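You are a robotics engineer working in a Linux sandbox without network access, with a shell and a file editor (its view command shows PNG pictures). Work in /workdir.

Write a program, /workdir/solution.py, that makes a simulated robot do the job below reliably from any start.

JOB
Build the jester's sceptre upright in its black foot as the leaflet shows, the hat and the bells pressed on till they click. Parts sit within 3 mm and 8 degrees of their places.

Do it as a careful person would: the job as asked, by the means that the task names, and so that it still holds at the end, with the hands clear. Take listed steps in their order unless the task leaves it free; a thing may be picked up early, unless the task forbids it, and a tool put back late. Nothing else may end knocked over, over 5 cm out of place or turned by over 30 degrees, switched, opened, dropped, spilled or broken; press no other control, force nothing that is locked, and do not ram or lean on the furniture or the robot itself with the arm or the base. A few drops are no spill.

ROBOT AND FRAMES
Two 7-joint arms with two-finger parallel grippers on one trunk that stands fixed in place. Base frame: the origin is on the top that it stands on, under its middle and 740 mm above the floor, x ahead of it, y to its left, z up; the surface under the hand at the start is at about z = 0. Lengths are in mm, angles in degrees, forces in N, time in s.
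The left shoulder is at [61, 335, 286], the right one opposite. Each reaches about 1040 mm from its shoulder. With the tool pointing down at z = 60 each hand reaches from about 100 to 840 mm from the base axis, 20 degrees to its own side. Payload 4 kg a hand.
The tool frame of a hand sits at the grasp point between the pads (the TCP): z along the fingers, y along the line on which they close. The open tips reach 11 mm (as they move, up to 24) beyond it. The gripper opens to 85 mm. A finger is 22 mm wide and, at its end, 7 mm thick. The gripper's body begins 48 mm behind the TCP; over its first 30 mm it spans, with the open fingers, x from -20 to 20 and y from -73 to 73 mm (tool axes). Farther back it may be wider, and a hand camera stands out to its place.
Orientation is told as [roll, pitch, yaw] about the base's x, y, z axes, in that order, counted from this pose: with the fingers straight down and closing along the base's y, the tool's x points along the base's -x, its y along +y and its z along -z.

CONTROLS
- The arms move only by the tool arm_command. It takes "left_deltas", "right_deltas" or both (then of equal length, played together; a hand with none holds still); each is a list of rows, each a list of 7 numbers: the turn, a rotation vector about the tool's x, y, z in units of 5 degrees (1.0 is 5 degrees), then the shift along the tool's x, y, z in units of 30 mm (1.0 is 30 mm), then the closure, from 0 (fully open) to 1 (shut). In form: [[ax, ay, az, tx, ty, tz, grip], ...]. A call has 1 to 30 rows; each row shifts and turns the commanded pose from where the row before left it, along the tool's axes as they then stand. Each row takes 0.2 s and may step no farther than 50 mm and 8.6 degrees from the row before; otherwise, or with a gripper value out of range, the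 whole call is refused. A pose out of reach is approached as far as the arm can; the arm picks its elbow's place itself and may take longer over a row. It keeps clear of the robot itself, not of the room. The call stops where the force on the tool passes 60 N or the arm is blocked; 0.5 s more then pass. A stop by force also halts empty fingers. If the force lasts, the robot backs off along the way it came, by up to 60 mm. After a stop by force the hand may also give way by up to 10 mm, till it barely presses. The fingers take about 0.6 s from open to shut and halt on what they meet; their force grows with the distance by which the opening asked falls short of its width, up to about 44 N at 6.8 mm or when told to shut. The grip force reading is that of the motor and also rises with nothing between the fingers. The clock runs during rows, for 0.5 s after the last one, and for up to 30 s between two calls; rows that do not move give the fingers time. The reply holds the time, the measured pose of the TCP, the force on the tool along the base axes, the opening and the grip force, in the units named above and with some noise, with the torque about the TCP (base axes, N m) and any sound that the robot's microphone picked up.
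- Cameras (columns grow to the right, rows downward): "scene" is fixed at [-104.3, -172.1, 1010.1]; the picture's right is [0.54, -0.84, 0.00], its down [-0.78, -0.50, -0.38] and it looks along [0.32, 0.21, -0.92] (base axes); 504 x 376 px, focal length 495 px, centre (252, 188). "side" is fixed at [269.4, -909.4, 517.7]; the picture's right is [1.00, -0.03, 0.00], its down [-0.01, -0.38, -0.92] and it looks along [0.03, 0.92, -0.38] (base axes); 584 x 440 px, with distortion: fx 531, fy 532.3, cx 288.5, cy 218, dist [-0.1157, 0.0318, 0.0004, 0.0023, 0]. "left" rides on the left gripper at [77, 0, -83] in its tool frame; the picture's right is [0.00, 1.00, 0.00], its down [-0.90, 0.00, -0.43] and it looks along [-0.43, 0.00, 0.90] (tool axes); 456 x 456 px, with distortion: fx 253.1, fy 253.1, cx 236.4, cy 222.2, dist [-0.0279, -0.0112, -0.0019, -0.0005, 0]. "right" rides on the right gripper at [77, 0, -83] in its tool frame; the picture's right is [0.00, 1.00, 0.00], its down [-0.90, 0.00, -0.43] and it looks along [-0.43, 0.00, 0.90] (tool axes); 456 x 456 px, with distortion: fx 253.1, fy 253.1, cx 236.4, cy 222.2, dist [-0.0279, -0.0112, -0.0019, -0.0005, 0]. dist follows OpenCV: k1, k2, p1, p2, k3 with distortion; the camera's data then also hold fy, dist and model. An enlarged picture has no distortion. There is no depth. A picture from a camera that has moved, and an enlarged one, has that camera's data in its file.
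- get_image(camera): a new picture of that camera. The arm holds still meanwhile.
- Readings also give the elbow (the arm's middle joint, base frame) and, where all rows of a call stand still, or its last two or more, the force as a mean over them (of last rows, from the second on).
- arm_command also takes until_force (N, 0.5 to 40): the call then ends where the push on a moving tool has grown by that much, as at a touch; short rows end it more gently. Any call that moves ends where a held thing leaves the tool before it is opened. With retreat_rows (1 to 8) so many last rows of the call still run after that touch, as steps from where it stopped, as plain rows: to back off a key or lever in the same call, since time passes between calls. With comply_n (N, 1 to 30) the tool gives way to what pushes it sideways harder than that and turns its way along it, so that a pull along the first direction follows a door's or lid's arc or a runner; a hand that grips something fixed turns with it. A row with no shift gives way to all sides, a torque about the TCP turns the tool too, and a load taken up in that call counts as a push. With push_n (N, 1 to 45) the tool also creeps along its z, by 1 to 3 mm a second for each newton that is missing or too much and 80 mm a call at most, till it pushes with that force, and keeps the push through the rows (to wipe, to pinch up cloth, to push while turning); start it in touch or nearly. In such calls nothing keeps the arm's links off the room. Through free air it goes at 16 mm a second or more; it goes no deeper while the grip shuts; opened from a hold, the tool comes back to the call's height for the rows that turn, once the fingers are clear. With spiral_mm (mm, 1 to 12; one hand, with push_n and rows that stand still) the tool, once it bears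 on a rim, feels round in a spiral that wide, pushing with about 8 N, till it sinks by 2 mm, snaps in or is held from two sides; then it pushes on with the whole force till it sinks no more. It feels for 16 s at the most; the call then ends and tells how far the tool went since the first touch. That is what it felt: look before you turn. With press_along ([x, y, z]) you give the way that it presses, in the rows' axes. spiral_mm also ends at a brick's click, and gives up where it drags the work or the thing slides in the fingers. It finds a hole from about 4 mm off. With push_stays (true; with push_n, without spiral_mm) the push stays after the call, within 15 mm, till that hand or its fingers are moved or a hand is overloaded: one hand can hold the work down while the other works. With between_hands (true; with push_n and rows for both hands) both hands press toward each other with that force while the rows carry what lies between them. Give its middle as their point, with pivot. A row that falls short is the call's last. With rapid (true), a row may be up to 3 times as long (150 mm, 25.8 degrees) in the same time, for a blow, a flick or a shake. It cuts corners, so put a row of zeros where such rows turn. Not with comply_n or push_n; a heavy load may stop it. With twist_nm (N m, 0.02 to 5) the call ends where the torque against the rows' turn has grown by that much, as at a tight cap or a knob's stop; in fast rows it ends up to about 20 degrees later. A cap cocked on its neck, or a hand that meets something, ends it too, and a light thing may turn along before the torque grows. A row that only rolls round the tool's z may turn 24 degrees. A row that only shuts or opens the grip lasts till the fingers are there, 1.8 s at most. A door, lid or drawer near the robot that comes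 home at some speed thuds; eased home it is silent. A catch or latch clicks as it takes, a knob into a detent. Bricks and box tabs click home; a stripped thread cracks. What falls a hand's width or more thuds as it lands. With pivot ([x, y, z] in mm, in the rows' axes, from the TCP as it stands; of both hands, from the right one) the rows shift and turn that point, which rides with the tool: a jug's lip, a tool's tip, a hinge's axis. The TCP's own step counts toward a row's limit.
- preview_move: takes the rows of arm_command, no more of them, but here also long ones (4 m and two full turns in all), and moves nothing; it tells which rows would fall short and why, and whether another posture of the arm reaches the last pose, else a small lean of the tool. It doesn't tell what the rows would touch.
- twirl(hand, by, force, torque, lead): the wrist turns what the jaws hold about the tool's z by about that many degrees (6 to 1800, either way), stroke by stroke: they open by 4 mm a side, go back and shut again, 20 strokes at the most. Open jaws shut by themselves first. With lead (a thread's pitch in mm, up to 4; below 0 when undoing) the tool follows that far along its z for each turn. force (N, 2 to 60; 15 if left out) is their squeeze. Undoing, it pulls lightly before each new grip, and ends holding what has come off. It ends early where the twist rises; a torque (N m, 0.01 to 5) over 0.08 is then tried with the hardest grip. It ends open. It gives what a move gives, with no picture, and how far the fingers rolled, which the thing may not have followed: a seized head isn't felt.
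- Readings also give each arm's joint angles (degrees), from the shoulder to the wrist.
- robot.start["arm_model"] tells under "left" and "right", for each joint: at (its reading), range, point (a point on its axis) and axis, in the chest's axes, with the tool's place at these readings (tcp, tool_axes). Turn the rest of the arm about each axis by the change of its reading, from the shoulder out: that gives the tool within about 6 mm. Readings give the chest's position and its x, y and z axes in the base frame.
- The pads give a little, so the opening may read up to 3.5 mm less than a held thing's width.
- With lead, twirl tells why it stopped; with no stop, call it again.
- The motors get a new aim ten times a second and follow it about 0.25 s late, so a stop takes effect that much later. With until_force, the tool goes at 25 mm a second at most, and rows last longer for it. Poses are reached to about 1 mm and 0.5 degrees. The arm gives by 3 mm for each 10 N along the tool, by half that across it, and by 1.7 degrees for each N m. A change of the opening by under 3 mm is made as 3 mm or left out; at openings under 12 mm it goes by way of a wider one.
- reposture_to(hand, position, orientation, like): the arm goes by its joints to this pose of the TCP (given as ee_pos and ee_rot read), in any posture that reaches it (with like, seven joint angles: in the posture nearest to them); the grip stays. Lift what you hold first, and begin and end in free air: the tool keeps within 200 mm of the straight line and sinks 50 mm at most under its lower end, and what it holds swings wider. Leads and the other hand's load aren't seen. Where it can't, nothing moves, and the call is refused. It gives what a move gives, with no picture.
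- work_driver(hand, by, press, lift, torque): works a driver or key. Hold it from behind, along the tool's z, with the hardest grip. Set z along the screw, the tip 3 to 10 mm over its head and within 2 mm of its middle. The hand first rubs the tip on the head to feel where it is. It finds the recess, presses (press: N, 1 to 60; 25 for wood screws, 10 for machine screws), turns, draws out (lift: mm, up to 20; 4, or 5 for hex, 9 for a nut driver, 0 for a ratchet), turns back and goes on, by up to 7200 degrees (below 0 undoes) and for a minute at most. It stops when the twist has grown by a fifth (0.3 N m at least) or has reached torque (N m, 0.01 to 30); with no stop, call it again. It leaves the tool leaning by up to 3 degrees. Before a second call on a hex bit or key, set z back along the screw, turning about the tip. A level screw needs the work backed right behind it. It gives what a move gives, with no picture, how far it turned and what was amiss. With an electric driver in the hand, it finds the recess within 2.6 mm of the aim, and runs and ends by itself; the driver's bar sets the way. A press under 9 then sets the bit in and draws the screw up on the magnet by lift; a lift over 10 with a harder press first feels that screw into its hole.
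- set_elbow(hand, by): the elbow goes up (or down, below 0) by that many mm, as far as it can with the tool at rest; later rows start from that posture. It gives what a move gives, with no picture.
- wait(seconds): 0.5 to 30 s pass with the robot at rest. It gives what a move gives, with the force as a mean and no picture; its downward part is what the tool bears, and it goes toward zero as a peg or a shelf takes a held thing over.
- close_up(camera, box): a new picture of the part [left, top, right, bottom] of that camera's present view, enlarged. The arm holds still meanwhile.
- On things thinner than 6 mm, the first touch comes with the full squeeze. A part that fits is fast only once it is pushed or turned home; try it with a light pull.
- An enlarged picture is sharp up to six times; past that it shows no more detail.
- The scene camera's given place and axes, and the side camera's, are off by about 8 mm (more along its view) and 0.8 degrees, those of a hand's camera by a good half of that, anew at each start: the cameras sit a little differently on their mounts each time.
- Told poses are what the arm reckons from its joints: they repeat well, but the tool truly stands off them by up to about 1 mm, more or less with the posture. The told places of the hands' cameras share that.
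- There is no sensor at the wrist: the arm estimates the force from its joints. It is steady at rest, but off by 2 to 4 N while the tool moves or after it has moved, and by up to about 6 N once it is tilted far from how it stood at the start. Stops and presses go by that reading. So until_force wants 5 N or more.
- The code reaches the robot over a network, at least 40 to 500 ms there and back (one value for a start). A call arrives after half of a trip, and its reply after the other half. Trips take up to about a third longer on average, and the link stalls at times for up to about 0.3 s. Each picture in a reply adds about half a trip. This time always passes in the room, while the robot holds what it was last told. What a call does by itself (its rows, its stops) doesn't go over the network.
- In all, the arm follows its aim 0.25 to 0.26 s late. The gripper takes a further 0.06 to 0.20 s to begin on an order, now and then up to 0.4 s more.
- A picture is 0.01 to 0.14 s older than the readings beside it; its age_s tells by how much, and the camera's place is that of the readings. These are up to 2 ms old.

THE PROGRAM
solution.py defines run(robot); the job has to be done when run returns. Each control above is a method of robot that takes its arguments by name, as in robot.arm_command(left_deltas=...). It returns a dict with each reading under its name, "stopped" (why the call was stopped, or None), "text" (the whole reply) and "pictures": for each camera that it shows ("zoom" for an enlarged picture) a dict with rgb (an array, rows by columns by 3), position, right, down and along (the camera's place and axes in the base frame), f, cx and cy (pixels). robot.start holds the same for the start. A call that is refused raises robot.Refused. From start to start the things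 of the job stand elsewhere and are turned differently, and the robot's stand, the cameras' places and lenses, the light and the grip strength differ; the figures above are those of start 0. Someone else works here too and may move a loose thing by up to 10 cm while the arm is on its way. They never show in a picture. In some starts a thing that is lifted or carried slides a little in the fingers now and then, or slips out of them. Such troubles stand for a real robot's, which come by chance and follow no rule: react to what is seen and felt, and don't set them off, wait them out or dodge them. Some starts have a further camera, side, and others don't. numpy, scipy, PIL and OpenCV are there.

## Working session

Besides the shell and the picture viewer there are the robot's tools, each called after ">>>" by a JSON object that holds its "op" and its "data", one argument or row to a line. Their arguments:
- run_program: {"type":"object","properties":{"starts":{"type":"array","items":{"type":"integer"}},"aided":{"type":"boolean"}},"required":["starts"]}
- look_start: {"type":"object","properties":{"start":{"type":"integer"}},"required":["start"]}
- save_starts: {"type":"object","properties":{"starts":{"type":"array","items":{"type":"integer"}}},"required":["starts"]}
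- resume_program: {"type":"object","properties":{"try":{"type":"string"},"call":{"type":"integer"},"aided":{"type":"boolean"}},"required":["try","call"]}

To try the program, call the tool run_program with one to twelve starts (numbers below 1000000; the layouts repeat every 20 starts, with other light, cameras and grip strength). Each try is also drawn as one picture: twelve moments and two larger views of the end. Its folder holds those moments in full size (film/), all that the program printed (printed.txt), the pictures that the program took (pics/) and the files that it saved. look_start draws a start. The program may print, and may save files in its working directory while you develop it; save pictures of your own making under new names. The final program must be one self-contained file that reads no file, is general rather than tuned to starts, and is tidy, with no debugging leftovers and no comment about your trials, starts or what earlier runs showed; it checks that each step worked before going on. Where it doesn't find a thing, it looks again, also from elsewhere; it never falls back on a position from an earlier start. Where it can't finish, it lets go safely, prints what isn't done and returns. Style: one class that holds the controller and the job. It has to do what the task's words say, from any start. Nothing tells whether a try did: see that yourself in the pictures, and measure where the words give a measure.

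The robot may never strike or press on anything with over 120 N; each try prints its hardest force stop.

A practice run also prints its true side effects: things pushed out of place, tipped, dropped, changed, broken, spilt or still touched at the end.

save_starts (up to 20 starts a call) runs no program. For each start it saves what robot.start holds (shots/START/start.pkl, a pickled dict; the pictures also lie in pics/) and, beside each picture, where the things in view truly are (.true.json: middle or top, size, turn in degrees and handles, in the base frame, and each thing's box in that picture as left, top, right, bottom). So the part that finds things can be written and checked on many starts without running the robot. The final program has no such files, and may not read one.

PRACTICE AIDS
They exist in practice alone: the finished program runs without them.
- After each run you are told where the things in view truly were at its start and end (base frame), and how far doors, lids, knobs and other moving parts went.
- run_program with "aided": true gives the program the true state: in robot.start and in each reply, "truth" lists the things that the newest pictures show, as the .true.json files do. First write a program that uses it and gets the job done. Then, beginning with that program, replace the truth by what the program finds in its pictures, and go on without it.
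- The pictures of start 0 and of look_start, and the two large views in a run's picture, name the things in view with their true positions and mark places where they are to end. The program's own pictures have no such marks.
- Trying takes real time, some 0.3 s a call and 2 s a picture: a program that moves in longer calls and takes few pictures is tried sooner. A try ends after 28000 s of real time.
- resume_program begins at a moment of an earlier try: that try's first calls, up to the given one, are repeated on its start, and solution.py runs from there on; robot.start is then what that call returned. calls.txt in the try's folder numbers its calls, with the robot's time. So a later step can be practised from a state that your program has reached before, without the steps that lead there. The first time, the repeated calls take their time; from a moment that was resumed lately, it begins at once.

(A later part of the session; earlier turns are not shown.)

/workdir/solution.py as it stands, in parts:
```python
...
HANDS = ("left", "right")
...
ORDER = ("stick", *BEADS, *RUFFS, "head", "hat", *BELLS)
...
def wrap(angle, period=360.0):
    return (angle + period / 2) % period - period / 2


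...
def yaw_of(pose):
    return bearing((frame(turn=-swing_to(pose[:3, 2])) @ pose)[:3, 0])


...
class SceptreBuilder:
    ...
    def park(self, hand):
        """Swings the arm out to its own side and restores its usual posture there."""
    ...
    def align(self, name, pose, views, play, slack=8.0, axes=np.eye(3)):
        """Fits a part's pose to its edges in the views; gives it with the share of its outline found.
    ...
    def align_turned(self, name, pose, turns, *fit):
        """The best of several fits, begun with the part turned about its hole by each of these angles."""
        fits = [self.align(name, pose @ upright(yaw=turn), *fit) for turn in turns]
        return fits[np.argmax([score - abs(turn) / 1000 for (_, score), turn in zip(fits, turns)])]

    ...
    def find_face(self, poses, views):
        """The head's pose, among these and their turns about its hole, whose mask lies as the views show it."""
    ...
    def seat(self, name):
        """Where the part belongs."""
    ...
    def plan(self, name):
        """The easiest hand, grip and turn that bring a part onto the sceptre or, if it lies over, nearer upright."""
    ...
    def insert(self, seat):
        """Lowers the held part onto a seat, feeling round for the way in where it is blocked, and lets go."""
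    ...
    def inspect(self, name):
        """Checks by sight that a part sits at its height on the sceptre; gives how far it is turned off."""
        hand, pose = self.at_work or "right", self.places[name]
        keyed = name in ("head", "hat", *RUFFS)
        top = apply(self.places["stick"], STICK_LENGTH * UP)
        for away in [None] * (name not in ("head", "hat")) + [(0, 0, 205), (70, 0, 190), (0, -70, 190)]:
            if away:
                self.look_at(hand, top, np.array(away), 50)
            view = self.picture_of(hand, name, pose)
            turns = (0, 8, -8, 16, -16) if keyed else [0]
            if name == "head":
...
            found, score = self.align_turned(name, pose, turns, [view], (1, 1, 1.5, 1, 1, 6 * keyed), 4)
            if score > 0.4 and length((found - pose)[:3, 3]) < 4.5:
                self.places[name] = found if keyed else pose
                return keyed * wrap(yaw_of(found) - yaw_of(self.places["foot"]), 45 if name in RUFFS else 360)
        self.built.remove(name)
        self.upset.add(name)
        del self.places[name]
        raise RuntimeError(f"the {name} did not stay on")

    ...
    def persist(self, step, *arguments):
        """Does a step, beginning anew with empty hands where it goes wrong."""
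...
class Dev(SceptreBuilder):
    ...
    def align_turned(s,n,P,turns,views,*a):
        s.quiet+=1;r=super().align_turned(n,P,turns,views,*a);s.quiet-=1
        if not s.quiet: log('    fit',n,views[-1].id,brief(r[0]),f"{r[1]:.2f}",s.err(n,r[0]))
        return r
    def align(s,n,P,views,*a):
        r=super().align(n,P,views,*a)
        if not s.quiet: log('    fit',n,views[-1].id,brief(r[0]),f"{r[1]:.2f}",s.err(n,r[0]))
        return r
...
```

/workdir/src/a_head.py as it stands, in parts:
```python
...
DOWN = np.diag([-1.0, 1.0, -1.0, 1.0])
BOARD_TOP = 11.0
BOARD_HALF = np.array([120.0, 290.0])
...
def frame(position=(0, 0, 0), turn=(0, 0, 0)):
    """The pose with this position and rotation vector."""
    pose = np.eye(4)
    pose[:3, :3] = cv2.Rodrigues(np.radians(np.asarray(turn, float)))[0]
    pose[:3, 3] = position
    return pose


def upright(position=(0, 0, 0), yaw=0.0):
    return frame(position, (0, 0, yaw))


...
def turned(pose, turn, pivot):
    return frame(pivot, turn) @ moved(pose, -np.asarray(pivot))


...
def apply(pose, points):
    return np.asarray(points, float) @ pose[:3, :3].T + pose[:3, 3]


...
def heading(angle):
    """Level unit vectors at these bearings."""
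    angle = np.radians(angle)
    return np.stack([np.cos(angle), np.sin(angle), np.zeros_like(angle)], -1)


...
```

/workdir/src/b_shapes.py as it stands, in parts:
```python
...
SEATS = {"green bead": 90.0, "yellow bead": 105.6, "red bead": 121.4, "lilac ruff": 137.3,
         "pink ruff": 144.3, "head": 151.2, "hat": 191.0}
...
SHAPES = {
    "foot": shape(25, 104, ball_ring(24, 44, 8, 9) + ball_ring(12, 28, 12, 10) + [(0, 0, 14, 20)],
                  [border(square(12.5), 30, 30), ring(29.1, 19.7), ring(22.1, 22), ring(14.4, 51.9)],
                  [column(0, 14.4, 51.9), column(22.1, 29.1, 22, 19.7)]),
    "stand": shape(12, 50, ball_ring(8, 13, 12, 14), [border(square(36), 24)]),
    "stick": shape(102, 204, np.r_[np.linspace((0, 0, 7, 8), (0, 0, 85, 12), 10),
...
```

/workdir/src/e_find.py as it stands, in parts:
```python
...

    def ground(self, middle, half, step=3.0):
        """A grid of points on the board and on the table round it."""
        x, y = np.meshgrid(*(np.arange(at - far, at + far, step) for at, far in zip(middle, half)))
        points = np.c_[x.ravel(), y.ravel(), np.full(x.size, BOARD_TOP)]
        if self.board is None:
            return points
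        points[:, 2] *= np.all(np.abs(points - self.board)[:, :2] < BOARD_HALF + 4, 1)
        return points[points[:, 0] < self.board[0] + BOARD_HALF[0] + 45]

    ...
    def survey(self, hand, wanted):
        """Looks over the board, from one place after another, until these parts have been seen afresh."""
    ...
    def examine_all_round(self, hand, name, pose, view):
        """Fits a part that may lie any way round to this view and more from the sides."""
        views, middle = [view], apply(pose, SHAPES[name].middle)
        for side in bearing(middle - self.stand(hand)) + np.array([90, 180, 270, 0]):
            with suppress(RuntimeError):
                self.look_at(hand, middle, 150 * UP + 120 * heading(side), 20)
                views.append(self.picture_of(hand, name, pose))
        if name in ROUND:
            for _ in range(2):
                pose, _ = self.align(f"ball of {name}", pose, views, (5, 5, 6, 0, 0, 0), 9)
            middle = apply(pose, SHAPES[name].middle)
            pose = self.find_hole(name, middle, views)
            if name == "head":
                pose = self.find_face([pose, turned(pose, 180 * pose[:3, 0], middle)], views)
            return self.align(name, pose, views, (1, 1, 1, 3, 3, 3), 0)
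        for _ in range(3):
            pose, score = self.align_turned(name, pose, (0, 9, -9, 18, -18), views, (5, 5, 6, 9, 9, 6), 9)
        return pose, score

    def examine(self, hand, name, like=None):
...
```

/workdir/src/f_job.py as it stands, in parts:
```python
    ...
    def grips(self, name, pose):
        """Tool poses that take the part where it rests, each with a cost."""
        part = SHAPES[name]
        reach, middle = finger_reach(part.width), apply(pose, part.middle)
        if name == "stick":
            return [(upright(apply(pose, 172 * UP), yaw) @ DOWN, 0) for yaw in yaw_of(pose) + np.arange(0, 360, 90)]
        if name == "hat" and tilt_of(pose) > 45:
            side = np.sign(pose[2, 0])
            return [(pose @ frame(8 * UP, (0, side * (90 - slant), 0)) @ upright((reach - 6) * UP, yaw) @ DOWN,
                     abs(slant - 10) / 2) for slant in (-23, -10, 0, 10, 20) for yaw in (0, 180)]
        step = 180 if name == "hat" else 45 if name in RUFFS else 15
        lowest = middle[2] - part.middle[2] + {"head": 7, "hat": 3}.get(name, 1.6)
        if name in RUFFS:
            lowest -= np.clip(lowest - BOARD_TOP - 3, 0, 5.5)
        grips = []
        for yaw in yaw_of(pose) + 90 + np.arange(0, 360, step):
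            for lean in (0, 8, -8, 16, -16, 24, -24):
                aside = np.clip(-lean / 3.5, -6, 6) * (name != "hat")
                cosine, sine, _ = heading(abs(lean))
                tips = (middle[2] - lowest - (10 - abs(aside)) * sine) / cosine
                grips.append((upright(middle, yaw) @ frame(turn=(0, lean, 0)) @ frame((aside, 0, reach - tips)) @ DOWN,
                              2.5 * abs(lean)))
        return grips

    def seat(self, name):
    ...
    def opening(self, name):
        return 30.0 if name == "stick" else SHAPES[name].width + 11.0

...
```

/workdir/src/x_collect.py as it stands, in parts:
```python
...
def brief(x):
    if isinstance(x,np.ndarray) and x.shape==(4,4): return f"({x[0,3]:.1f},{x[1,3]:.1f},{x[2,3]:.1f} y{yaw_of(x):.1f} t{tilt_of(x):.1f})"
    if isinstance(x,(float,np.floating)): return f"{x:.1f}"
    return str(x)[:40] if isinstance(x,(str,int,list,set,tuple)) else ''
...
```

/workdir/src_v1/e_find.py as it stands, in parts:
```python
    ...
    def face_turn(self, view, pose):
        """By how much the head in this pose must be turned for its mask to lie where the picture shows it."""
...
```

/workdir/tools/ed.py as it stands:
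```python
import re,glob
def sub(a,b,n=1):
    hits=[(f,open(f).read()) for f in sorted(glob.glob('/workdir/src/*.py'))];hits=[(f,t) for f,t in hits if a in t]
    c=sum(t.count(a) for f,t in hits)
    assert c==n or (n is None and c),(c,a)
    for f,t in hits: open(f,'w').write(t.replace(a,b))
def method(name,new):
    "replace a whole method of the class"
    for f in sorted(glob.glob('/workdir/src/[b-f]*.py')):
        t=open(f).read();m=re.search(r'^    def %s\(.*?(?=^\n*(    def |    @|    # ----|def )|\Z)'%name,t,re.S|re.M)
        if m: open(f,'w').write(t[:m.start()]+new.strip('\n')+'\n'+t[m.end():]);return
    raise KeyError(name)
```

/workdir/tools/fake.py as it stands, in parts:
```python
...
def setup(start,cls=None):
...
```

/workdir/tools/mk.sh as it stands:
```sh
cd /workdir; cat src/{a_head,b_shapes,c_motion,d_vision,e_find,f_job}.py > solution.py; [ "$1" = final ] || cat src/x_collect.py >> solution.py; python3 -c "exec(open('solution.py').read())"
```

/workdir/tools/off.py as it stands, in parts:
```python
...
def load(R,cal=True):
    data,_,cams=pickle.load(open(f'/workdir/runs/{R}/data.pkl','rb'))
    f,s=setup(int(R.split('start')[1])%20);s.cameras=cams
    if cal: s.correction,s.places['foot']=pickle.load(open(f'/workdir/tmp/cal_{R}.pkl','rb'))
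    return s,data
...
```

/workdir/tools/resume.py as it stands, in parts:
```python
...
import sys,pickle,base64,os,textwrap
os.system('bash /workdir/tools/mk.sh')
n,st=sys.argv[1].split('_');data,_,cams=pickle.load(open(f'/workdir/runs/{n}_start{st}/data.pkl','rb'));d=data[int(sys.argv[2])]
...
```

```bash
cd /workdir && export OMP_NUM_THREADS=1 OPENBLAS_NUM_THREADS=1 && cat > tmp/e1.py <<'EOF'
import sys;sys.path.insert(0,'/workdir/tools')
from ed import *
sub('''            turns = (0, 8, -8, 16, -16) if keyed else [0]
            if name == "head":
                turns = [self.face_turn(view, self.align(name, pose, [view], (2, 2, 0, 0, 0, 0), 4)[0])]
''','''            turns = (0, 8, -8, 16, -16) if keyed else [0]
            if name == "head":
                centred, _ = self.align(name, pose, [view], (2, 2, 0, 0, 0, 0), 4)
                turns = [wrap(yaw_of(self.find_face([centred], [view])) - yaw_of(pose))]
''')
EOF
python3 tmp/e1.py; bash tools/mk.sh
cat > tmp/p.py <<'EOF'
exec(open('solution.py').read());exec(open('tools/fake.py').read())
import sys
for st in map(int,sys.argv[1:]):
    f,s=setup(st);out=[];stage='park'
    try:
        for h in HANDS:s.park(h)
        for n in ORDER:
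            stage=n+' plan';p=s.plan(n);h=p.hand;out.append(f"{h[0]}{p.cost:.0f}")
            s.places[n]=s.seat(n);s.built.append(n)
        print(st,*out,flush=True)
    except (RuntimeError,AssertionError) as e:print(st,*out,'FAIL',stage,e,flush=True)
EOF
time python3 tmp/p.py 0 1 2 3 4 5
```

```text
0 r6 r6 r7 r6 l6 r11 l28 l13 l11 l27 l26
1 r6 l6 r6 l6 l6 l6 r7 r6 l16 r6 r21
2 r6 l11 l6 r10 l6 l6 l8 r73 r26 l14 r10
3 r6 l6 r6 l8 l6 l6 l8 l29 l6 r6 r11
4 r6 r6 r7 r6 l6 r11 l6 l15 l16 l6 l13
5 r6 r19 r6 l6 l6 l6 r10 r6 l35 r7 r26
real	0m31.610s
user	0m31.088s
sys	0m0.467s
```

```bash
cd /workdir; grep -vE "^   !" runs/018_start3/log.txt | cut -c1-140 | sed -n 1,140p
```

```text
  survey #3 right ('stick', 'green bead', 'yellow bead', '
    locate stick 0 (417.9,-186.6,15.0 y0.0 t0.0) err [-0.1 -1.6 -0. ] y0 T0
    locate head 0 (405.2,-10.3,11.0 y-0.0 t0.0) err [ 1.2 -1.3  0. ] y-48 T0
    locate hat 0 (266.0,-184.5,33.2 y-96.2 t113.5) err [-0.6 -0.6  0.4] y-0 T113
    locate yellow bead 0 (416.7,23.0,11.0 y0.0 t0.0) err [ 1.7 -2.  -0. ] y0 T180
    locate bell 1 0 (441.4,-162.5,11.0 y0.0 t0.0) err [ 0.9 -2.4 -1.1] y0 T100
    locate bell 2 0 (379.3,-57.5,11.0 y0.0 t0.0) err [ 0.9 -0.4 -1.3] y0 T120
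    locate bell 3 0 (296.3,-78.9,11.0 y0.0 t0.0) err [ 0.5 -0.9 -0.4] y0 T152
    locate lilac ruff 1 (412.9,141.4,19.0 y0.2 t0.0) err [-0.1 -0.6 -0.5] y-1 T0
    locate pink ruff 1 (322.8,332.5,8.0 y-14.3 t0.0) err [-0.3 -0.1 -5.3] y3 T161
    locate green bead 1 (374.5,131.4,11.0 y0.0 t0.0) err [ 0.5 -0.6 -0. ] y0 T180
    locate red bead 1 (335.3,166.2,11.0 y0.0 t0.0) err [-0.7  0.2 -5. ] y0 T57
FAIL no hand can take the green bead where it is
  examine #11 right green bead
    fit green bead 3 (375.1,130.8,11.2 y-0.0 t0.0) 0.94 err [ 1.1 -1.2  0.2] y-0 T180
    fit ball of green bead 7 (375.1,130.8,11.3 y-0.0 t0.0) 0.44 
    fit ball of green bead 7 (375.1,130.8,11.3 y-0.0 t0.0) 0.44 
    fit green bead 7 (375.1,130.7,11.2 y-0.0 t0.3) 0.47 err [ 1.1 -1.3  0.2] y-0 T180
RESULT green bead True (375.1,130.7,11.2 y-0.0 t0.3) err [ 1.1 -1.3  0.2] y-0 T180
FAIL green bead no hand can take the green bead where it is
FAIL no hand can take the yellow bead where it is
  examine #30 right yellow bead
    fit yellow bead 9 (415.6,23.8,11.4 y-0.0 t0.0) 0.94 err [ 0.6 -1.2  0.4] y-0 T180
    fit ball of yellow bead 13 (415.6,23.8,11.5 y-0.0 t0.0) 0.37 
    fit ball of yellow bead 13 (415.6,23.8,11.5 y-0.0 t0.0) 0.37 
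    fit yellow bead 13 (415.8,23.7,11.3 y0.0 t0.7) 0.37 err [ 0.7 -1.2  0.3] y-0 T180
RESULT yellow bead True (415.8,23.7,11.3 y0.0 t0.7) err [ 0.7 -1.2  0.3] y-0 T180
FAIL yellow bead no hand can take the yellow bead where it is
FAIL no hand can take the red bead where it is
  examine #53 right red bead
    fit red bead 15 (336.7,164.7,11.0 y0.0 t0.0) 0.33 err [ 0.7 -1.3 -5. ] y0 T57
    fit ball of red bead 19 (336.4,165.1,16.1 y-0.0 t0.0) 0.34 
    fit ball of red bead 19 (336.4,165.1,16.1 y-0.0 t0.0) 0.33 
    fit red bead 19 (331.5,160.7,19.7 y0.4 t55.8) 0.33 err [ 0.4 -0.9  0.2] y-0 T57
RESULT red bead False (335.3,166.2,11.0 y0.0 t0.0) err [-0.7  0.2 -5. ] y0 T57
FAIL red bead no hand can take the red bead where it is
FAIL no hand can take the lilac ruff where it is
  examine #73 right lilac ruff
    fit lilac ruff 21 (413.6,140.6,19.9 y0.9 t0.0) 1.00 err [ 0.6 -1.4  0.4] y-0 T0
    fit lilac ruff 25 (413.4,140.7,19.2 y1.0 t0.4) 0.51 err [ 0.4 -1.3 -0.3] y-0 T0
    fit lilac ruff 25 (413.4,140.7,19.2 y1.0 t0.4) 0.51 err [ 0.4 -1.3 -0.3] y-0 T0
    fit lilac ruff 25 (413.4,140.7,19.2 y1.0 t0.4) 0.51 err [ 0.4 -1.3 -0.3] y-0 T0
RESULT lilac ruff True (413.4,140.7,19.2 y1.0 t0.4) err [ 0.4 -1.3 -0.3] y-0 T0
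FAIL lilac ruff no hand can take the lilac ruff where it is
  examine #94 right pink ruff
    fit pink ruff 27 (322.3,332.9,8.7 y-14.3 t0.0) 0.42 err [-0.8  0.3 -4.6] y3 T161
    fit pink ruff 31 (322.6,332.5,6.2 y-14.0 t2.6) 0.17 err [-0.5 -0.2 -7.1] y3 T161
    fit pink ruff 31 (322.6,331.4,6.8 y-15.6 t15.2) 0.40 err [-0.5 -1.2 -6.5] y1 T161
    fit pink ruff 31 (322.5,331.0,7.2 y-16.2 t18.6) 0.54 err [-0.6 -1.6 -6.1] y1 T161
RESULT pink ruff True (322.5,331.0,7.2 y-16.2 t18.6) err [-0.6 -1.6 -6.1] y1 T161
PLAN right 115 False
  examine #113 right head
    fit head 33 (404.8,-9.3,11.4 y0.0 t0.0) 0.65 err [ 0.8 -0.3  0.4] y-48 T0
    fit head 33 (404.7,-9.3,11.5 y47.2 t0.2) 0.82 err [ 0.8 -0.3  0.5] y-1 T0
    fit ball of head 37 (404.7,-9.2,11.8 y47.2 t0.2) 0.50 
    fit ball of head 37 (404.7,-9.2,11.8 y47.2 t0.2) 0.50 
    fit head 37 (405.2,-8.8,11.5 y47.6 t2.1) 0.50 err [ 0.8 -0.3  0.5] y-0 T0
RESULT head True (405.2,-8.8,11.5 y47.6 t2.1) err [ 0.8 -0.3  0.5] y-0 T0
PLAN right 2 False
  examine #132 right hat
    locate hat 39 (263.3,-183.8,33.2 y-100.3 t113.5) err [-3.3  0.1  0.4] y-4 T113
    fit hat 39 (266.5,-184.3,33.2 y-93.1 t113.3) 0.73 err [-0.1 -0.4  0.4] y3 T113
    fit hat 43 (266.6,-184.1,33.2 y-92.5 t113.6) 0.59 err [ 0.  -0.2  0.5] y4 T113
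    fit hat 43 (266.6,-184.1,33.2 y-92.5 t113.6) 0.59 err [ 0.  -0.2  0.5] y4 T113
    fit hat 43 (266.6,-184.1,33.2 y-92.5 t113.6) 0.59 err [ 0.  -0.2  0.5] y4 T113
RESULT hat True (266.6,-184.1,33.2 y-92.5 t113.6) err [ 0.  -0.2  0.5] y4 T113
PLAN right 17 False
FAIL no hand can take the bell 1 where it is
  examine #152 right bell 1
    fit bell 1 45 (440.4,-160.5,11.3 y-0.0 t0.0) 0.73 err [-0.1 -0.4 -0.8] y-0 T100
    fit ball of bell 1 49 (440.4,-160.5,12.3 y-0.0 t0.0) 0.33 
    fit ball of bell 1 49 (440.4,-160.5,12.3 y-0.0 t0.0) 0.33 
    fit bell 1 49 (447.1,-161.1,20.8 y-0.4 t102.2) 0.33 err [-0.1 -0.4  0.2] y0 T100
RESULT bell 1 False (441.4,-162.5,11.0 y0.0 t0.0) err [ 0.9 -2.4 -1.1] y0 T100
FAIL bell 1 no hand can take the bell 1 where it is
FAIL no hand can take the bell 2 where it is
  examine #172 right bell 2
    fit bell 2 51 (377.8,-58.1,11.4 y-0.0 t0.0) 0.88 err [-0.6 -0.9 -0.8] y-0 T120
    fit ball of bell 2 55 (377.7,-58.1,12.1 y-0.0 t0.0) 0.50 
    fit ball of bell 2 55 (377.7,-58.1,12.1 y-0.0 t0.0) 0.50 
    fit bell 2 55 (373.2,-53.7,22.5 y-3.6 t117.7) 0.39 err [-0.7 -0.9 -0. ] y0 T120
RESULT bell 2 True (373.2,-53.7,22.5 y-3.6 t117.7) err [-0.7 -0.9 -0. ] y0 T120
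FAIL bell 2 no hand can take the bell 2 where it is
FAIL no hand can take the bell 3 where it is
  examine #194 right bell 3
    fit bell 3 57 (296.8,-79.4,11.4 y-0.0 t0.0) 0.89 err [ 1.  -1.4 -0. ] y-0 T152
    fit ball of bell 3 61 (296.8,-79.4,12.2 y-0.0 t0.0) 0.35 
    fit ball of bell 3 61 (296.8,-79.4,12.3 y-0.0 t0.0) 0.34 
    fit bell 3 61 (298.1,-82.3,25.4 y-4.1 t153.0) 0.34 err [ 1.  -1.4  0.8] y-0 T152
RESULT bell 3 False (296.3,-78.9,11.0 y0.0 t0.0) err [ 0.5 -0.9 -0.4] y0 T152
FAIL bell 3 no hand can take the bell 3 where it is
real 250
```

View /workdir/runs/018_start3/film.png

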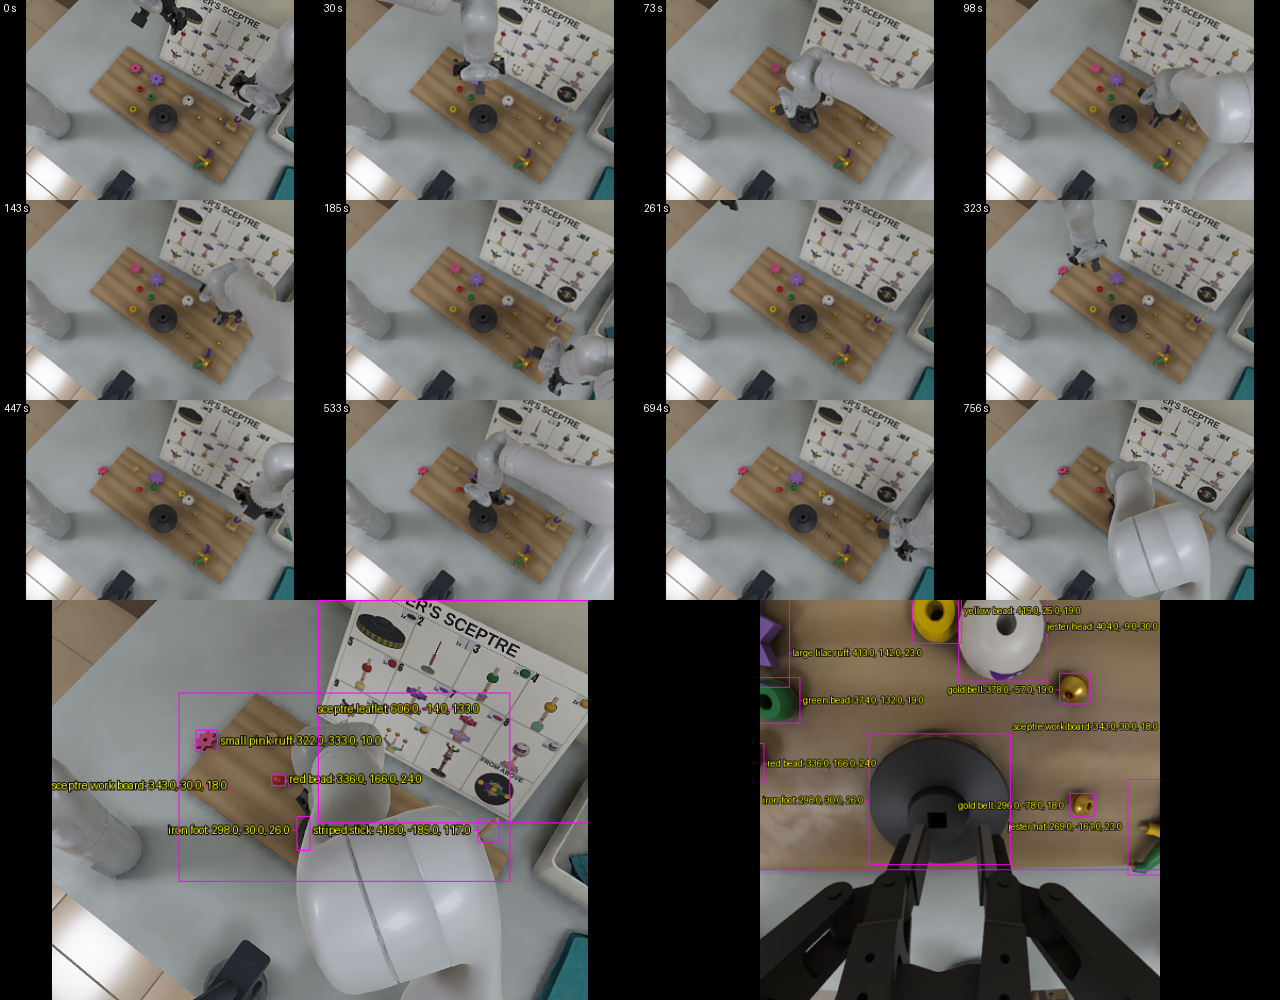

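```bash
cd /workdir && export OMP_NUM_THREADS=1 OPENBLAS_NUM_THREADS=1 && cat > tmp/e2.py <<'EOF'
import sys;sys.path.insert(0,'/workdir/tools')
from ed import *
sub('''            return self.align(name, pose, views, (1, 1, 1, 3, 3, 3), 0)
        for _ in range(3):
            pose, score = self.align_turned(name, pose, (0, 9, -9, 18, -18), views, (5, 5, 6, 9, 9, 6), 9)
        return pose, score
''','''            pose, _ = self.align(name, pose, views, (1, 1, 1, 3, 3, 3), 0)
        else:
            for _ in range(3):
                pose, _ = self.align_turned(name, pose, (0, 9, -9, 18, -18), views, (5, 5, 6, 9, 9, 6), 9)
        return self.align(name, pose, [view], (1.5, 1.5, 0.3, 0, 0, 0), 2)
''')
EOF
grep -c "1.5, 1.5, 0.3" src/e_find.py; python3 tmp/e2.py; 
cat > tmp/code2.txt <<'EOF'
s.built=[];s.finished=[];s.upset=set(ORDER);s.at_work=None
with suppress(RuntimeError): s.survey('right',ORDER)
for n in ORDER: s.persist(s.add,n)
s.park(s.at_work)
EOF
python3 tools/resume.py 017_3 -1 < tmp/code2.txt; tail -22 solution.py | cut -c1-150
```

```text
0
def run(robot):
    s=Dev(Spy(robot));t=time.time();s.data=[]
    try: s.build()
    finally:
        pickle.dump((s.data,None,s.cameras),open('data.pkl','wb'));log('real',round(time.time()-t),'cpu',round(time.process_time()))

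def run(robot):
    import base64
    arms,places,corr,hand,held,grasp=pickle.loads(base64.b64decode(b'gASVExEAAAAAAAAofZQojARsZWZ0lH2UKIwCYXSUXZQoRz/T1wo9cKPXR0AyrhR64UeuR8BChmZmZmZmR
    r=Spy(robot);r.start=dict(r.wait(seconds=.5));r.start['arm_model']=arms;r.start['pictures']={h:r.get_image(camera=h)['pictures'][h] for h in HANDS
    s=Dev(r);s.data=[];s.places=places;s.correction=corr;s.calibrated=set(HANDS);s.at_work=hand;s.board=apply(places['foot'],(45,0,-11));t=time.time()
    s.built=[n for n in ORDER if n in places and n!=held and length((places[n]-places['foot'])[:2,3])<48];s.finished=list(s.built)
    for h in HANDS: s.closure[h]=float(np.clip(1-s.gap(h)/OPEN,0,1))
    if held: s.held=SimpleNamespace(name=held,hand=hand,turn=0,rest=places[held],grasp=grasp);s.closure[hand]=1.
    try:
        s.built=[];s.finished=[];s.upset=set(ORDER);s.at_work=None
        with suppress(RuntimeError): s.survey('right',ORDER)
        for n in ORDER: s.persist(s.add,n)
        s.park(s.at_work)

    finally:
        pickle.dump((s.data,None,s.cameras),open('data.pkl','wb'));log('real',round(time.time()-t))
```

>>> {"op": "resume_program", "data": {
  "try": "017_start3",
  "call": 295,
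  "aided": true
}}

```text
start 3: the program crashed; ended at 998 s after 388 calls; force stops 1, the hardest at 60 N; side effects: none; picture: runs/019_start3/film.png
truly, at the start (base frame, mm): striped stick middle [418.0, -185.0, 117.0], turned -90.0 degrees; green bead middle [340.0, 113.0, 19.0], turned 179.0 degrees; yellow bead middle [262.0, 138.0, 19.0], turned -103.0 degrees; red bead middle [341.0, 167.0, 19.0], turned -90.0 degrees; large lilac ruff middle [408.0, 140.0, 23.0], turned -90.0 degrees; small pink ruff middle [398.0, 230.0, 23.0], turned -90.0 degrees; jester head middle [402.0, -9.0, 30.0], turned -30.0 degrees; jester hat middle [258.0, -170.0, 23.0], turned 172.0 degrees; gold bell middle [377.0, -74.0, 19.0], turned 124.0 degrees; gold bell middle [417.0, -140.0, 19.0], turned -165.0 degrees; gold bell middle [340.0, -180.0, 19.0], turned 97.0 degrees; sceptre leaflet middle [606.0, -14.0, 133.0], turned -86.0 degrees; sceptre work board middle [343.0, 30.0, 18.0], turned -90.0 degrees; iron foot middle [298.0, 30.0, 26.0], turned -90.0 degrees; teal painting t-shirt middle [570.0, -464.0, 36.0], its own corners (two of the hem, then the upper outer ends) [[649.0, -459.0, 5.0], [577.0, -468.0, 5.0], [521.0, -366.0, 5.0], [625.0, -541.0, 5.0]], the middle of its top edge [486.0, -441.0, 9.0], 20% lying open; shirt basket middle [573.0, -455.0, 45.0], turned 90.0 degrees
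truly, at the end (base frame, mm): striped stick middle [298.0, 30.0, 123.0], turned -89.0 degrees; green bead middle [298.0, 30.0, 119.0], turned -169.0 degrees; red bead middle [298.0, 30.0, 151.0], turned -74.0 degrees; large lilac ruff middle [298.0, 30.0, 162.0], turned -91.0 degrees; small pink ruff middle [315.0, 347.0, 4.0], turned -82.0 degrees; jester head middle [404.0, -9.0, 30.0], turned -42.0 degrees; jester hat middle [269.0, -161.0, 23.0], turned 174.0 degrees; gold bell middle [296.0, -78.0, 18.0], turned 91.0 degrees; gold bell middle [440.0, -160.0, 19.0], turned -103.0 degrees; gold bell middle [378.0, -57.0, 19.0], turned -109.0 degrees; iron foot middle [298.0, 30.0, 26.0], turned -90.0 degrees; sceptre work board middle [343.0, 30.0, 18.0], turned -90.0 degrees; sceptre leaflet middle [606.0, -14.0, 133.0], turned -86.0 degrees
truly, parts that move: brown carton left top flap turns from 90 (shut) to 0 (open) degrees: 0 at the start, 0 to 0 on the way, 0 at the end
Trouble: the fingers missed the pink ruff
Trouble: no hand can take the pink ruff where it is
Trouble: no hand can take the pink ruff where it is
Trouble: no hand can take the pink ruff where it is
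Trouble: no hand can take the pink ruff where it is
Trouble: no hand can take the pink ruff where it is
Traceback (most recent call last):
  File "solution.py", line 1510, in run
    for n in ORDER: s.persist(s.add,n)
                    ~~~~~~~~~^^^^^^^^^
  File "solution.py", line 1396, in persist
    return step(*arguments)
  File "solution.py", line 1486, in f
    try: r=getattr(SceptreBuilder,k)(s,*a)
           ~~~~~~~~~~~~~~~~~~~~~~~~~^^^^^^
  File "solution.py", line 1357, in add
    self.take(name)
    ~~~~~~~~~^^^^^^
  File "solution.py", line 1146, in take
    plan = self.plan(name)
  File "solution.py", line 1130, in plan
    raise RuntimeError(f"no hand can take the {name} where it is")
RuntimeError: no hand can take the pink ruff where it is
```

```bash
cd /workdir && cut -c1-170 runs/019_start3/log.txt | sed -n 13,175p
```

```text
 add #10 stick
  examine #11 right stick (417.9,-186.7,187.0 y90.0 t180.0)
    locate stick 2 (418.1,-184.9,15.0 y0.0 t0.0) err [ 0.1  0.1 -0. ] y0 T0
    fit stick 3 (417.4,-184.9,14.9 y-0.0 t0.3) 0.81 err [-0.6  0.1 -0.1] y-0 T0
    fit stick 4 (417.3,-185.0,14.9 y-0.0 t0.3) 0.64 err [-0.7  0.  -0.1] y-0 T0
  grip #19 stick  right 0 0 [386.  22. 187.   0.   0. 180.]
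    fit handle 5 (418.3,-183.8,74.9 y0.1 t0.3) 0.80 err [ 0.3  0.2 -0.1] y0 T0
    fit tenon 5 (418.4,-184.0,74.9 y-0.4 t0.3) 0.86 err [ 0.4  0.  -0.1] y-0 T0
  measure_sceptre #29 right stick (298.4,29.9,193.6 y-90.1 t179.8)
    fit foot 6 (298.5,29.4,11.0 y-0.4 t0.0) 0.82 err [ 0.5 -0.6 -0. ] y-0 T0
  insert #32 (298.5,29.4,21.0 y-0.4 t0.0)
    fit handle 7 (297.7,30.6,62.3 y-0.4 t0.2) 0.82 err [-0.3 -0.4 -0.7] y-0 T0
    fit tenon 7 (297.8,30.5,62.3 y-0.8 t0.2) 0.88 err [-0.2 -0.5 -0.7] y-1 T0
    fit handle 8 (298.0,30.1,48.8 y-0.3 t0.2) 0.82 err [-0.   0.1 -0.2] y-1 T0
    fit tenon 8 (298.2,30.0,48.8 y-1.1 t0.2) 0.87 err [ 0.2 -0.  -0.2] y-2 T0
    fit handle 9 (298.3,30.0,20.7 y-0.2 t0.3) 0.79 err [ 0.3 -0.  -0.3] y-2 T0
    fit tenon 9 (298.3,29.9,20.7 y-24.3 t0.3) 0.36 err [ 0.3 -0.1 -0.3] y-26 T0
  let_go #47 (298.5,29.4,21.0 y-0.4 t0.0) 20.3 (298.3,30.0,20.7 y-0.3 t0.3) 8.1
  inspect #49 stick
    fit stick 10 (298.3,30.0,21.1 y-0.4 t0.1) 0.77 err [ 0.3 -0.   0.1] y-2 T0
 add #50 green bead
  examine #51 right green bead (374.5,131.4,37.2 y-15.0 t180.0)
    fit green bead 12 (374.8,131.5,11.1 y-0.0 t0.0) 0.91 err [ 0.8 -0.5  0.1] y-0 T180
    fit ball of green bead 16 (374.8,131.5,11.4 y0.0 t0.0) 0.38 
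    fit ball of green bead 16 (374.8,131.5,11.3 y0.0 t0.0) 0.37 
    fit green bead 16 (374.8,131.4,11.1 y-0.0 t0.4) 0.37 err [ 0.8 -0.5  0.1] y0 T180
    fit green bead 12 (374.8,131.4,11.1 y-0.0 t0.4) 0.92 err [ 0.8 -0.5  0.1] y0 T180
    fit green bead 17 (374.9,131.2,11.1 y-0.0 t0.4) 0.75 err [ 0.9 -0.8  0.1] y0 T180
  grip #76 green bead  right 23 0 [ 559.   56.   37.    0.    0. -165.]
    fit green bead 18 (375.1,130.9,72.1 y0.1 t0.3) 0.80 err [ 0.  -1.1  0.1] y0 T180
  measure_sceptre #81 right green bead (298.4,29.4,137.6 y-54.4 t179.8)
    fit tip 19 (298.6,29.3,21.0 y-0.4 t0.0) 0.58 err [ 0.6 -0.7 -0. ] y-2 T0
  insert #84 (298.5,29.3,111.0 y-0.4 t0.0)
    fit green bead 20 (297.6,28.9,245.0 y-0.4 t0.1) 0.83 err [ 0.6 -0.1 -0. ] y0 T180
    fit green bead 21 (297.4,29.0,232.6 y-0.4 t0.1) 0.81 err [ 0.4 -0.1 -0.4] y-0 T180
    fit green bead 22 (298.9,28.9,153.2 y-0.4 t0.3) 0.78 err [ 0.9 -0.2  0.2] y-0 T180
  let_go #98 (298.5,29.3,111.0 y-0.4 t0.0) 71.8 (299.0,28.8,153.2 y-0.5 t0.3) 25.6
  inspect #100 green bead
    fit green bead 23 (298.0,30.4,111.9 y-0.4 t0.1) 0.69 err [0.  0.4 0.9] y-0 T180
 add #101 yellow bead
  examine #101 right yellow bead (416.7,22.8,37.2 y105.0 t180.0)
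    fit yellow bead 25 (415.9,24.2,11.3 y-0.0 t0.0) 0.83 err [ 0.9 -0.8  0.3] y-0 T180
    fit ball of yellow bead 29 (416.0,24.2,11.2 y-0.0 t0.0) 0.47 
    fit ball of yellow bead 29 (416.0,24.2,11.2 y-0.0 t0.0) 0.47 
    fit yellow bead 29 (415.9,24.1,11.1 y-0.0 t0.7) 0.42 err [ 1.  -0.8  0.1] y0 T180
    fit yellow bead 25 (415.9,24.1,11.2 y-0.0 t0.7) 0.83 err [ 0.9 -0.8  0.2] y0 T180
    fit yellow bead 30 (415.3,24.2,11.2 y-0.0 t0.7) 0.73 err [ 0.4 -0.8  0.2] y0 T180
  grip #126 yellow bead  right 16 0 [ 502.   45.   37.    0.    0. -105.]
    fit yellow bead 31 (416.0,23.9,71.8 y0.1 t0.6) 0.80 err [ 1.1 -0.1  0.8] y0 T180
  measure_sceptre #133 right yellow bead (298.5,29.6,152.9 y-6.4 t179.3)
    fit tip 32 (299.0,29.7,21.0 y-0.4 t0.0) 0.70 err [ 1.  -0.3 -0. ] y-2 T0
  insert #136 (298.8,29.5,126.6 y-0.4 t0.0)
    fit yellow bead 33 (299.4,29.6,245.0 y-0.5 t0.1) 0.80 err [ 0.3 -0.4 -0. ] y0 T180
    fit yellow bead 34 (299.4,29.8,233.0 y-0.5 t0.2) 0.78 err [ 0.4 -0.2  0. ] y0 T180
    fit yellow bead 35 (298.5,28.1,154.1 y-0.5 t0.1) 0.75 err [ 0.5 -0.9  0.1] y-0 T180
  let_go #145 (298.8,29.5,126.6 y-0.4 t0.0) 70.9 (298.6,28.1,154.1 y-0.6 t0.2) 25.6
  inspect #147 yellow bead
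    fit yellow bead 36 (297.9,30.4,126.8 y-0.4 t0.2) 0.69 err [-0.1 -0.7 -0.2] y-0 T180
 add #148 red bead
  examine #148 right red bead (335.4,166.3,37.2 y-15.0 t180.0)
    fit red bead 38 (336.1,165.6,11.0 y0.0 t0.0) 0.23 err [ 0.1 -0.4 -5. ] y0 T57
    fit ball of red bead 42 (335.7,165.9,16.8 y0.0 t0.0) 0.41 
    fit ball of red bead 42 (335.7,165.9,16.8 y0.0 t0.0) 0.41 
    fit red bead 42 (330.1,161.7,20.1 y-0.1 t57.2) 0.54 err [-0.5 -0.4  0.5] y0 T57
    fit red bead 38 (330.4,162.0,20.1 y-0.1 t57.2) 0.98 err [-0.1 -0.1  0.4] y0 T57
    fit red bead 43 (330.6,161.7,20.1 y-0.1 t57.2) 0.96 err [ 0.1 -0.4  0.4] y0 T57
  grip #173 red bead  right 84 0 [ 568.   61.   44.  -11.   11. -135.]
  put_back #178
  let_go #183 (335.9,165.9,16.4 y-0.1 t0.0) 25 (336.4,166.4,18.5 y0.1 t0.1) 26.0
  examine #185 right red bead (335.9,165.9,42.6 y90.1 t180.0)
    fit red bead 45 (335.3,166.7,16.4 y-0.1 t0.0) 0.34 err [ 0.3 -0.3  5.4] y0 T0
    fit ball of red bead 49 (335.5,167.0,11.1 y-0.1 t0.0) 0.35 
    fit ball of red bead 49 (335.5,167.0,11.1 y-0.1 t0.0) 0.35 
    fit red bead 49 (335.5,167.0,11.4 y-0.0 t0.3) 0.34 err [0.5 0.  0.4] y-0 T0
    fit red bead 45 (335.5,167.0,11.3 y-0.0 t0.3) 1.00 err [0.5 0.  0.3] y-0 T0
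    fit red bead 50 (335.2,167.1,11.3 y-0.0 t0.3) 0.93 err [0.2 0.1 0.3] y-0 T0
  grip #209 red bead  right 6 0 [ 568.   61.   38.    0.    0. -150.]
    fit red bead 51 (336.3,166.8,71.1 y0.1 t0.3) 0.97 err [ 0.3 -0.3  0.1] y-0 T0
  measure_sceptre #219 right red bead (298.7,29.6,169.0 y-61.5 t179.5)
    fit tip 52 (298.2,29.0,21.0 y-0.4 t0.1) 0.66 err [ 0.2 -1.  -0. ] y-2 T0
  insert #222 (298.6,29.3,142.4 y-0.4 t0.0)
    fit red bead 53 (299.0,29.4,244.8 y-0.5 t0.3) 0.99 err [-0.  -0.6 -0.2] y0 T1
    fit red bead 54 (298.8,29.6,233.9 y-0.5 t0.4) 0.98 err [-0.2 -0.3 -0.1] y-0 T1
    fit red bead 55 (298.2,28.9,152.6 y-0.5 t0.3) 0.84 err [ 0.2 -0.2  0.6] y0 T0
  let_go #236 (298.6,29.3,142.4 y-0.4 t0.0) 72.4 (298.2,28.9,152.6 y-0.5 t0.3) 25.6
  inspect #238 red bead
    fit red bead 56 (298.2,29.6,142.9 y-0.4 t0.2) 0.73 err [ 0.2 -0.4 -0.1] y-0 T0
 add #239 lilac ruff
  examine #240 left lilac ruff (412.9,141.4,35.4 y-135.3 t180.0)
  park #240 right
    fit lilac ruff 58 (414.3,140.1,19.3 y1.2 t0.1) 1.00 err [ 1.3 -1.9 -0.2] y0 T0
    fit lilac ruff 62 (414.3,140.1,18.8 y1.2 t0.1) 0.84 err [ 1.3 -1.9 -0.7] y0 T0
    fit lilac ruff 62 (414.3,140.1,18.8 y1.2 t0.1) 0.84 err [ 1.3 -1.9 -0.7] y0 T0
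    fit lilac ruff 62 (414.3,140.1,18.8 y1.2 t0.1) 0.84 err [ 1.3 -1.9 -0.7] y0 T0
    fit lilac ruff 58 (414.3,140.1,18.9 y1.2 t0.1) 1.00 err [ 1.3 -1.9 -0.6] y0 T0
    fit lilac ruff 63 (414.4,140.1,18.9 y1.2 t0.1) 0.99 err [ 1.4 -1.9 -0.6] y0 T0
  grip #267 lilac ruff  left 0 0 [ 402.  -28.   35.    0.    0. -134.]
    fit lilac ruff 64 (414.6,140.3,78.8 y1.2 t0.6) 1.00 err [ 1.6 -1.7 -0.7] y0 T0
  measure_sceptre #273 left lilac ruff (298.3,29.3,175.0 y78.2 t179.4)
    fit tip 65 (299.0,28.5,21.0 y-0.4 t0.1) 0.67 err [ 1.  -1.5 -0. ] y-1 T0
  insert #276 (298.9,28.6,158.3 y-0.4 t0.0)
    fit lilac ruff 66 (298.4,29.0,245.1 y-0.2 t0.3) 1.00 err [ 1.4 -2.  -0.4] y-0 T0
    fit lilac ruff 67 (298.1,28.9,232.5 y-0.3 t0.3) 1.00 err [ 1.1 -2.1  0. ] y-0 T0
    fit lilac ruff 68 (299.7,28.2,162.6 y-0.2 t0.3) 0.89 err [ 0.7 -1.8 -0.9] y-0 T0
  let_go #290 (298.9,28.6,158.3 y-0.4 t0.0) 62.4 (299.7,28.2,162.6 y-0.3 t0.3) 58.0
  inspect #292 lilac ruff
    fit lilac ruff 69 (298.5,28.4,158.3 y-0.7 t0.1) 0.83 err [ 0.5 -1.6 -0.2] y0 T0
 add #293 pink ruff
  examine #294 right pink ruff (322.7,331.7,33.3 y-104.5 t172.0)
  park #294 left
    fit pink ruff 71 (322.8,334.0,8.7 y-14.5 t0.0) 0.41 err [-0.3  0.3 -4.7] y2 T162
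    fit pink ruff 75 (322.9,333.4,6.8 y-15.0 t0.6) 0.21 err [-0.2 -0.3 -6.6] y2 T162
    fit pink ruff 75 (322.8,333.3,6.5 y-15.5 t1.2) 0.23 err [-0.3 -0.4 -6.8] y2 T162
    fit pink ruff 75 (322.7,333.4,6.6 y-15.4 t1.4) 0.23 err [-0.3 -0.3 -6.7] y2 T162
    fit pink ruff 71 (322.8,333.4,6.7 y-15.4 t1.4) 0.49 err [-0.3 -0.3 -6.7] y2 T162
    fit pink ruff 76 (322.3,334.4,6.7 y-15.4 t1.4) 0.34 err [-0.7  0.7 -6.7] y2 T162
  examine #322 right pink ruff (322.4,331.7,32.6 y-105.4 t164.0)
    fit pink ruff 78 (322.6,334.0,8.1 y-14.4 t1.4) 0.39 err [-0.5  0.3 -5.2] y3 T162
    fit pink ruff 82 (322.7,333.3,7.2 y-15.3 t1.5) 0.23 err [-0.3 -0.4 -6.1] y2 T162
    fit pink ruff 82 (322.6,333.2,6.9 y-15.5 t1.8) 0.23 err [-0.4 -0.5 -6.4] y1 T162
    fit pink ruff 82 (322.7,333.3,7.3 y-15.4 t2.1) 0.23 err [-0.3 -0.4 -6.1] y2 T162
    fit pink ruff 78 (322.6,333.3,7.3 y-15.4 t2.1) 0.47 err [-0.4 -0.3 -6.1] y2 T162
    fit pink ruff 83 (322.3,334.4,7.3 y-15.4 t2.1) 0.31 err [-0.7  0.7 -6.1] y2 T162
  examine #343 right pink ruff (322.3,331.6,33.3 y-105.4 t164.0)
    fit pink ruff 85 (322.6,334.1,8.0 y-14.4 t2.1) 0.41 err [-0.4  0.4 -5.3] y3 T162
    fit pink ruff 89 (322.7,333.2,7.0 y-15.5 t1.5) 0.25 err [-0.3 -0.5 -6.4] y2 T162
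    fit pink ruff 89 (322.7,333.2,6.9 y-15.6 t1.6) 0.24 err [-0.3 -0.5 -6.5] y1 T162
    fit pink ruff 89 (322.7,333.1,6.8 y-15.6 t1.6) 0.25 err [-0.3 -0.5 -6.5] y1 T162
    fit pink ruff 85 (322.7,333.2,6.8 y-15.6 t1.6) 0.47 err [-0.4 -0.5 -6.5] y1 T162
    fit pink ruff 90 (322.4,334.6,6.8 y-15.6 t1.6) 0.35 err [-0.6  0.9 -6.5] y1 T162
  grip #364 pink ruff  right 98 0 [ 712.   68.   33.   15.   -4. -106.]
   ! 368 arm_command stops so far: 1, the hardest at 60 N
   ! 368 arm_command stopped in row 1 (right hand): the force on the tool passed its limit at 60 N (the readings are from after the stop); the commanded pose is now the m
   ! 369 arm_command stops so far: 1, the hardest at 60 N
   ! 370 arm_command stops so far: 1, the hardest at 60 N
FAIL add #370 the fingers missed the pink ruff
  put_back #370
 add #370 pink ruff
  examine #370 right pink ruff (322.3,331.6,32.8 y-105.6 t164.0)
   ! 372 arm_command stops so far: 1, the hardest at 60 N
    locate pink ruff 91 (316.1,346.0,8.0 y8.3 t0.0) err [ 1.1 -1.   0.5] y0 T180
    fit pink ruff 92 (316.0,346.2,0.9 y8.1 t0.0) 1.00 err [ 1.  -0.8 -6.6] y0 T180
   ! 376 arm_command stops so far: 1, the hardest at 60 N
   ! 379 arm_command stops so far: 1, the hardest at 60 N
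   ! 383 arm_command stops so far: 1, the hardest at 60 N
   ! 387 arm_command stops so far: 1, the hardest at 60 N
    fit pink ruff 96 (316.0,346.2,0.2 y8.2 t0.9) 0.56 err [ 1.  -0.8 -7.3] y0 T180
    fit pink ruff 96 (316.0,346.2,0.2 y8.2 t1.0) 0.56 err [ 1.  -0.8 -7.3] y0 T180
    fit pink ruff 96 (316.0,346.2,0.2 y8.2 t1.0) 0.56 err [ 1.  -0.8 -7.3] y0 T180
    fit pink ruff 92 (316.0,346.2,0.3 y8.2 t1.0) 1.00 err [ 1.  -0.8 -7.2] y0 T180
FAIL add #388 no hand can take the pink ruff where it is
  put_back #388
 add #388 pink ruff
FAIL add #388 no hand can take the pink ruff where it is
  put_back #388
 add #388 pink ruff
FAIL add #388 no hand can take the pink ruff where it is
  put_back #388
 add #388 pink ruff
FAIL add #388 no hand can take the pink ruff where it is
  put_back #388
 add #388 pink ruff
FAIL add #388 no hand can take the pink ruff where it is
```

```bash
cd /workdir && export OMP_NUM_THREADS=1 OPENBLAS_NUM_THREADS=1 && cat > tmp/e3.py <<'EOF'
import sys;sys.path.insert(0,'/workdir/tools')
from ed import *
sub('''    def ground(self, middle, half, step=3.0):
''','''    def floor(self, points):
        """The height of the board or the table under these points."""
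        return BOARD_TOP * np.all(np.abs(points - self.board)[..., :2] < BOARD_HALF + 4, -1)

    def ground(self, middle, half, step=3.0):
''')
sub('''        points[:, 2] *= np.all(np.abs(points - self.board)[:, :2] < BOARD_HALF + 4, 1)
''','''        points[:, 2] = self.floor(points)
''')
sub('''        grips = []
        for yaw in yaw_of(pose) + 90 + np.arange(0, 360, step):
            for lean in (0, 8, -8, 16, -16, 24, -24):
                aside = np.clip(-lean / 3.5, -6, 6) * (name != "hat")
                cosine, sine, _ = heading(abs(lean))
                tips = (middle[2] - lowest - (10 - abs(aside)) * sine) / cosine
                grips.append((upright(middle, yaw) @ frame(turn=(0, lean, 0)) @ frame((aside, 0, reach - tips)) @ DOWN,
                              2.5 * abs(lean)))
        return grips
''','''        grips, span = [], self.opening(name) / 2 + 8
        for yaw, lean in product(yaw_of(pose) + 90 + np.arange(0, 360, step), (0, 8, -8, 16, -16, 24, -24)):
            aside = np.clip(-lean / 3.5, -6, 6) * (name != "hat")
            cosine, sine, _ = heading(abs(lean))
            depth = (middle[2] - lowest - (10 - abs(aside)) * sine) / cosine
            grip = upright(middle, yaw) @ frame(turn=(0, lean, 0)) @ frame((aside, 0, reach - depth)) @ DOWN
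            tips = apply(grip, [*product((-10, 10), (-span, 0, span), [reach])])
            if np.all(tips[:, 2] > self.floor(tips)):
                grips.append((grip, 2.5 * abs(lean)))
        return grips
''')
sub('''            for _ in range(3):
                pose, _ = self.align_turned(name, pose, (0, 9, -9, 18, -18), views, (5, 5, 6, 9, 9, 6), 9)
''','''            for leans in (20, 10):
                starts = [pose] + [turned(pose, lean, middle) for lean in leans * heading(np.arange(0, 360, 60))]
                pose, _ = max((self.align(name, start, views, (5, 5, 6, 9, 9, 6), 9) for start in starts),
                              key=lambda fit: fit[1])
''')
EOF
grep -c "def floor" src/e_find.py; python3 tmp/e3.py; bash tools/mk.sh
cat > tmp/t1.py <<'EOF'
exec(open('/workdir/tools/off.py').read())
s,data=load('019_start3',False)
d=data[71];s.correction=d[5];s.places=d[4]
for i0 in (71,78,85):
    views=[data[i][2] for i in range(i0,i0+5)];name='pink ruff';pose=data[71][4][name];middle=apply(pose,SHAPES[name].middle);t=time.time()
    for leans in (20,10):
        starts = [pose] + [turned(pose, lean, middle) for lean in leans * heading(np.arange(0, 360, 60))]
        pose, sc = max((s.align(name, start, views, (5, 5, 6, 9, 9, 6), 9) for start in starts), key=lambda fit: fit[1])
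        print(brief(pose),sc,time.time()-t)
    print(s.align(name,pose,views[:1],(1.5,1.5,.3,0,0,0),2)[1])
EOF
python3 tmp/t1.py
```

```text
0
(322.5,332.2,6.8 y-16.1 t18.7) 0.48240813135261923 1.946558952331543
(322.4,332.4,6.9 y-16.2 t18.4) 0.5168100078186083 3.4873809814453125
0.9534883720930233
(322.7,332.1,7.2 y-16.2 t18.2) 0.5293197810789679 1.4952969551086426
(322.8,332.1,7.2 y-16.2 t18.4) 0.5480844409695075 2.9960458278656006
0.9612403100775194
(322.9,332.0,7.2 y-16.4 t18.5) 0.5058639562157936 1.5827350616455078
(322.9,332.0,7.2 y-16.4 t18.5) 0.506645817044566 2.999145269393921
0.9612403100775194
```

```bash
cd /workdir && wc -l runs/019_start3/calls.txt && sed -n 584,592p runs/019_start3/calls.txt | cut -c1-120; cat > tmp/code3.txt <<'EOF'
s.built=list(ORDER[:5]);s.finished=list(s.built);s.upset=set(ORDER);s.at_work='left'
for n in ORDER[5:]:
    try: s.persist(s.add,n)
    except RuntimeError:
        if n=='pink ruff': SEATS['head']=144.3
s.park(s.at_work)
EOF
python3 tools/resume.py 019_3 69 < tmp/code3.txt
```

```text
683 runs/019_start3/calls.txt
584 866.5 s arm_command
585 866.6 s close_up
586 868.4 s arm_command
587 871.2 s arm_command
588 871.4 s close_up
589 873.2 s arm_command
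590 873.5 s preview_move
591 878.1 s arm_command
592 881.5 s reposture_to
```

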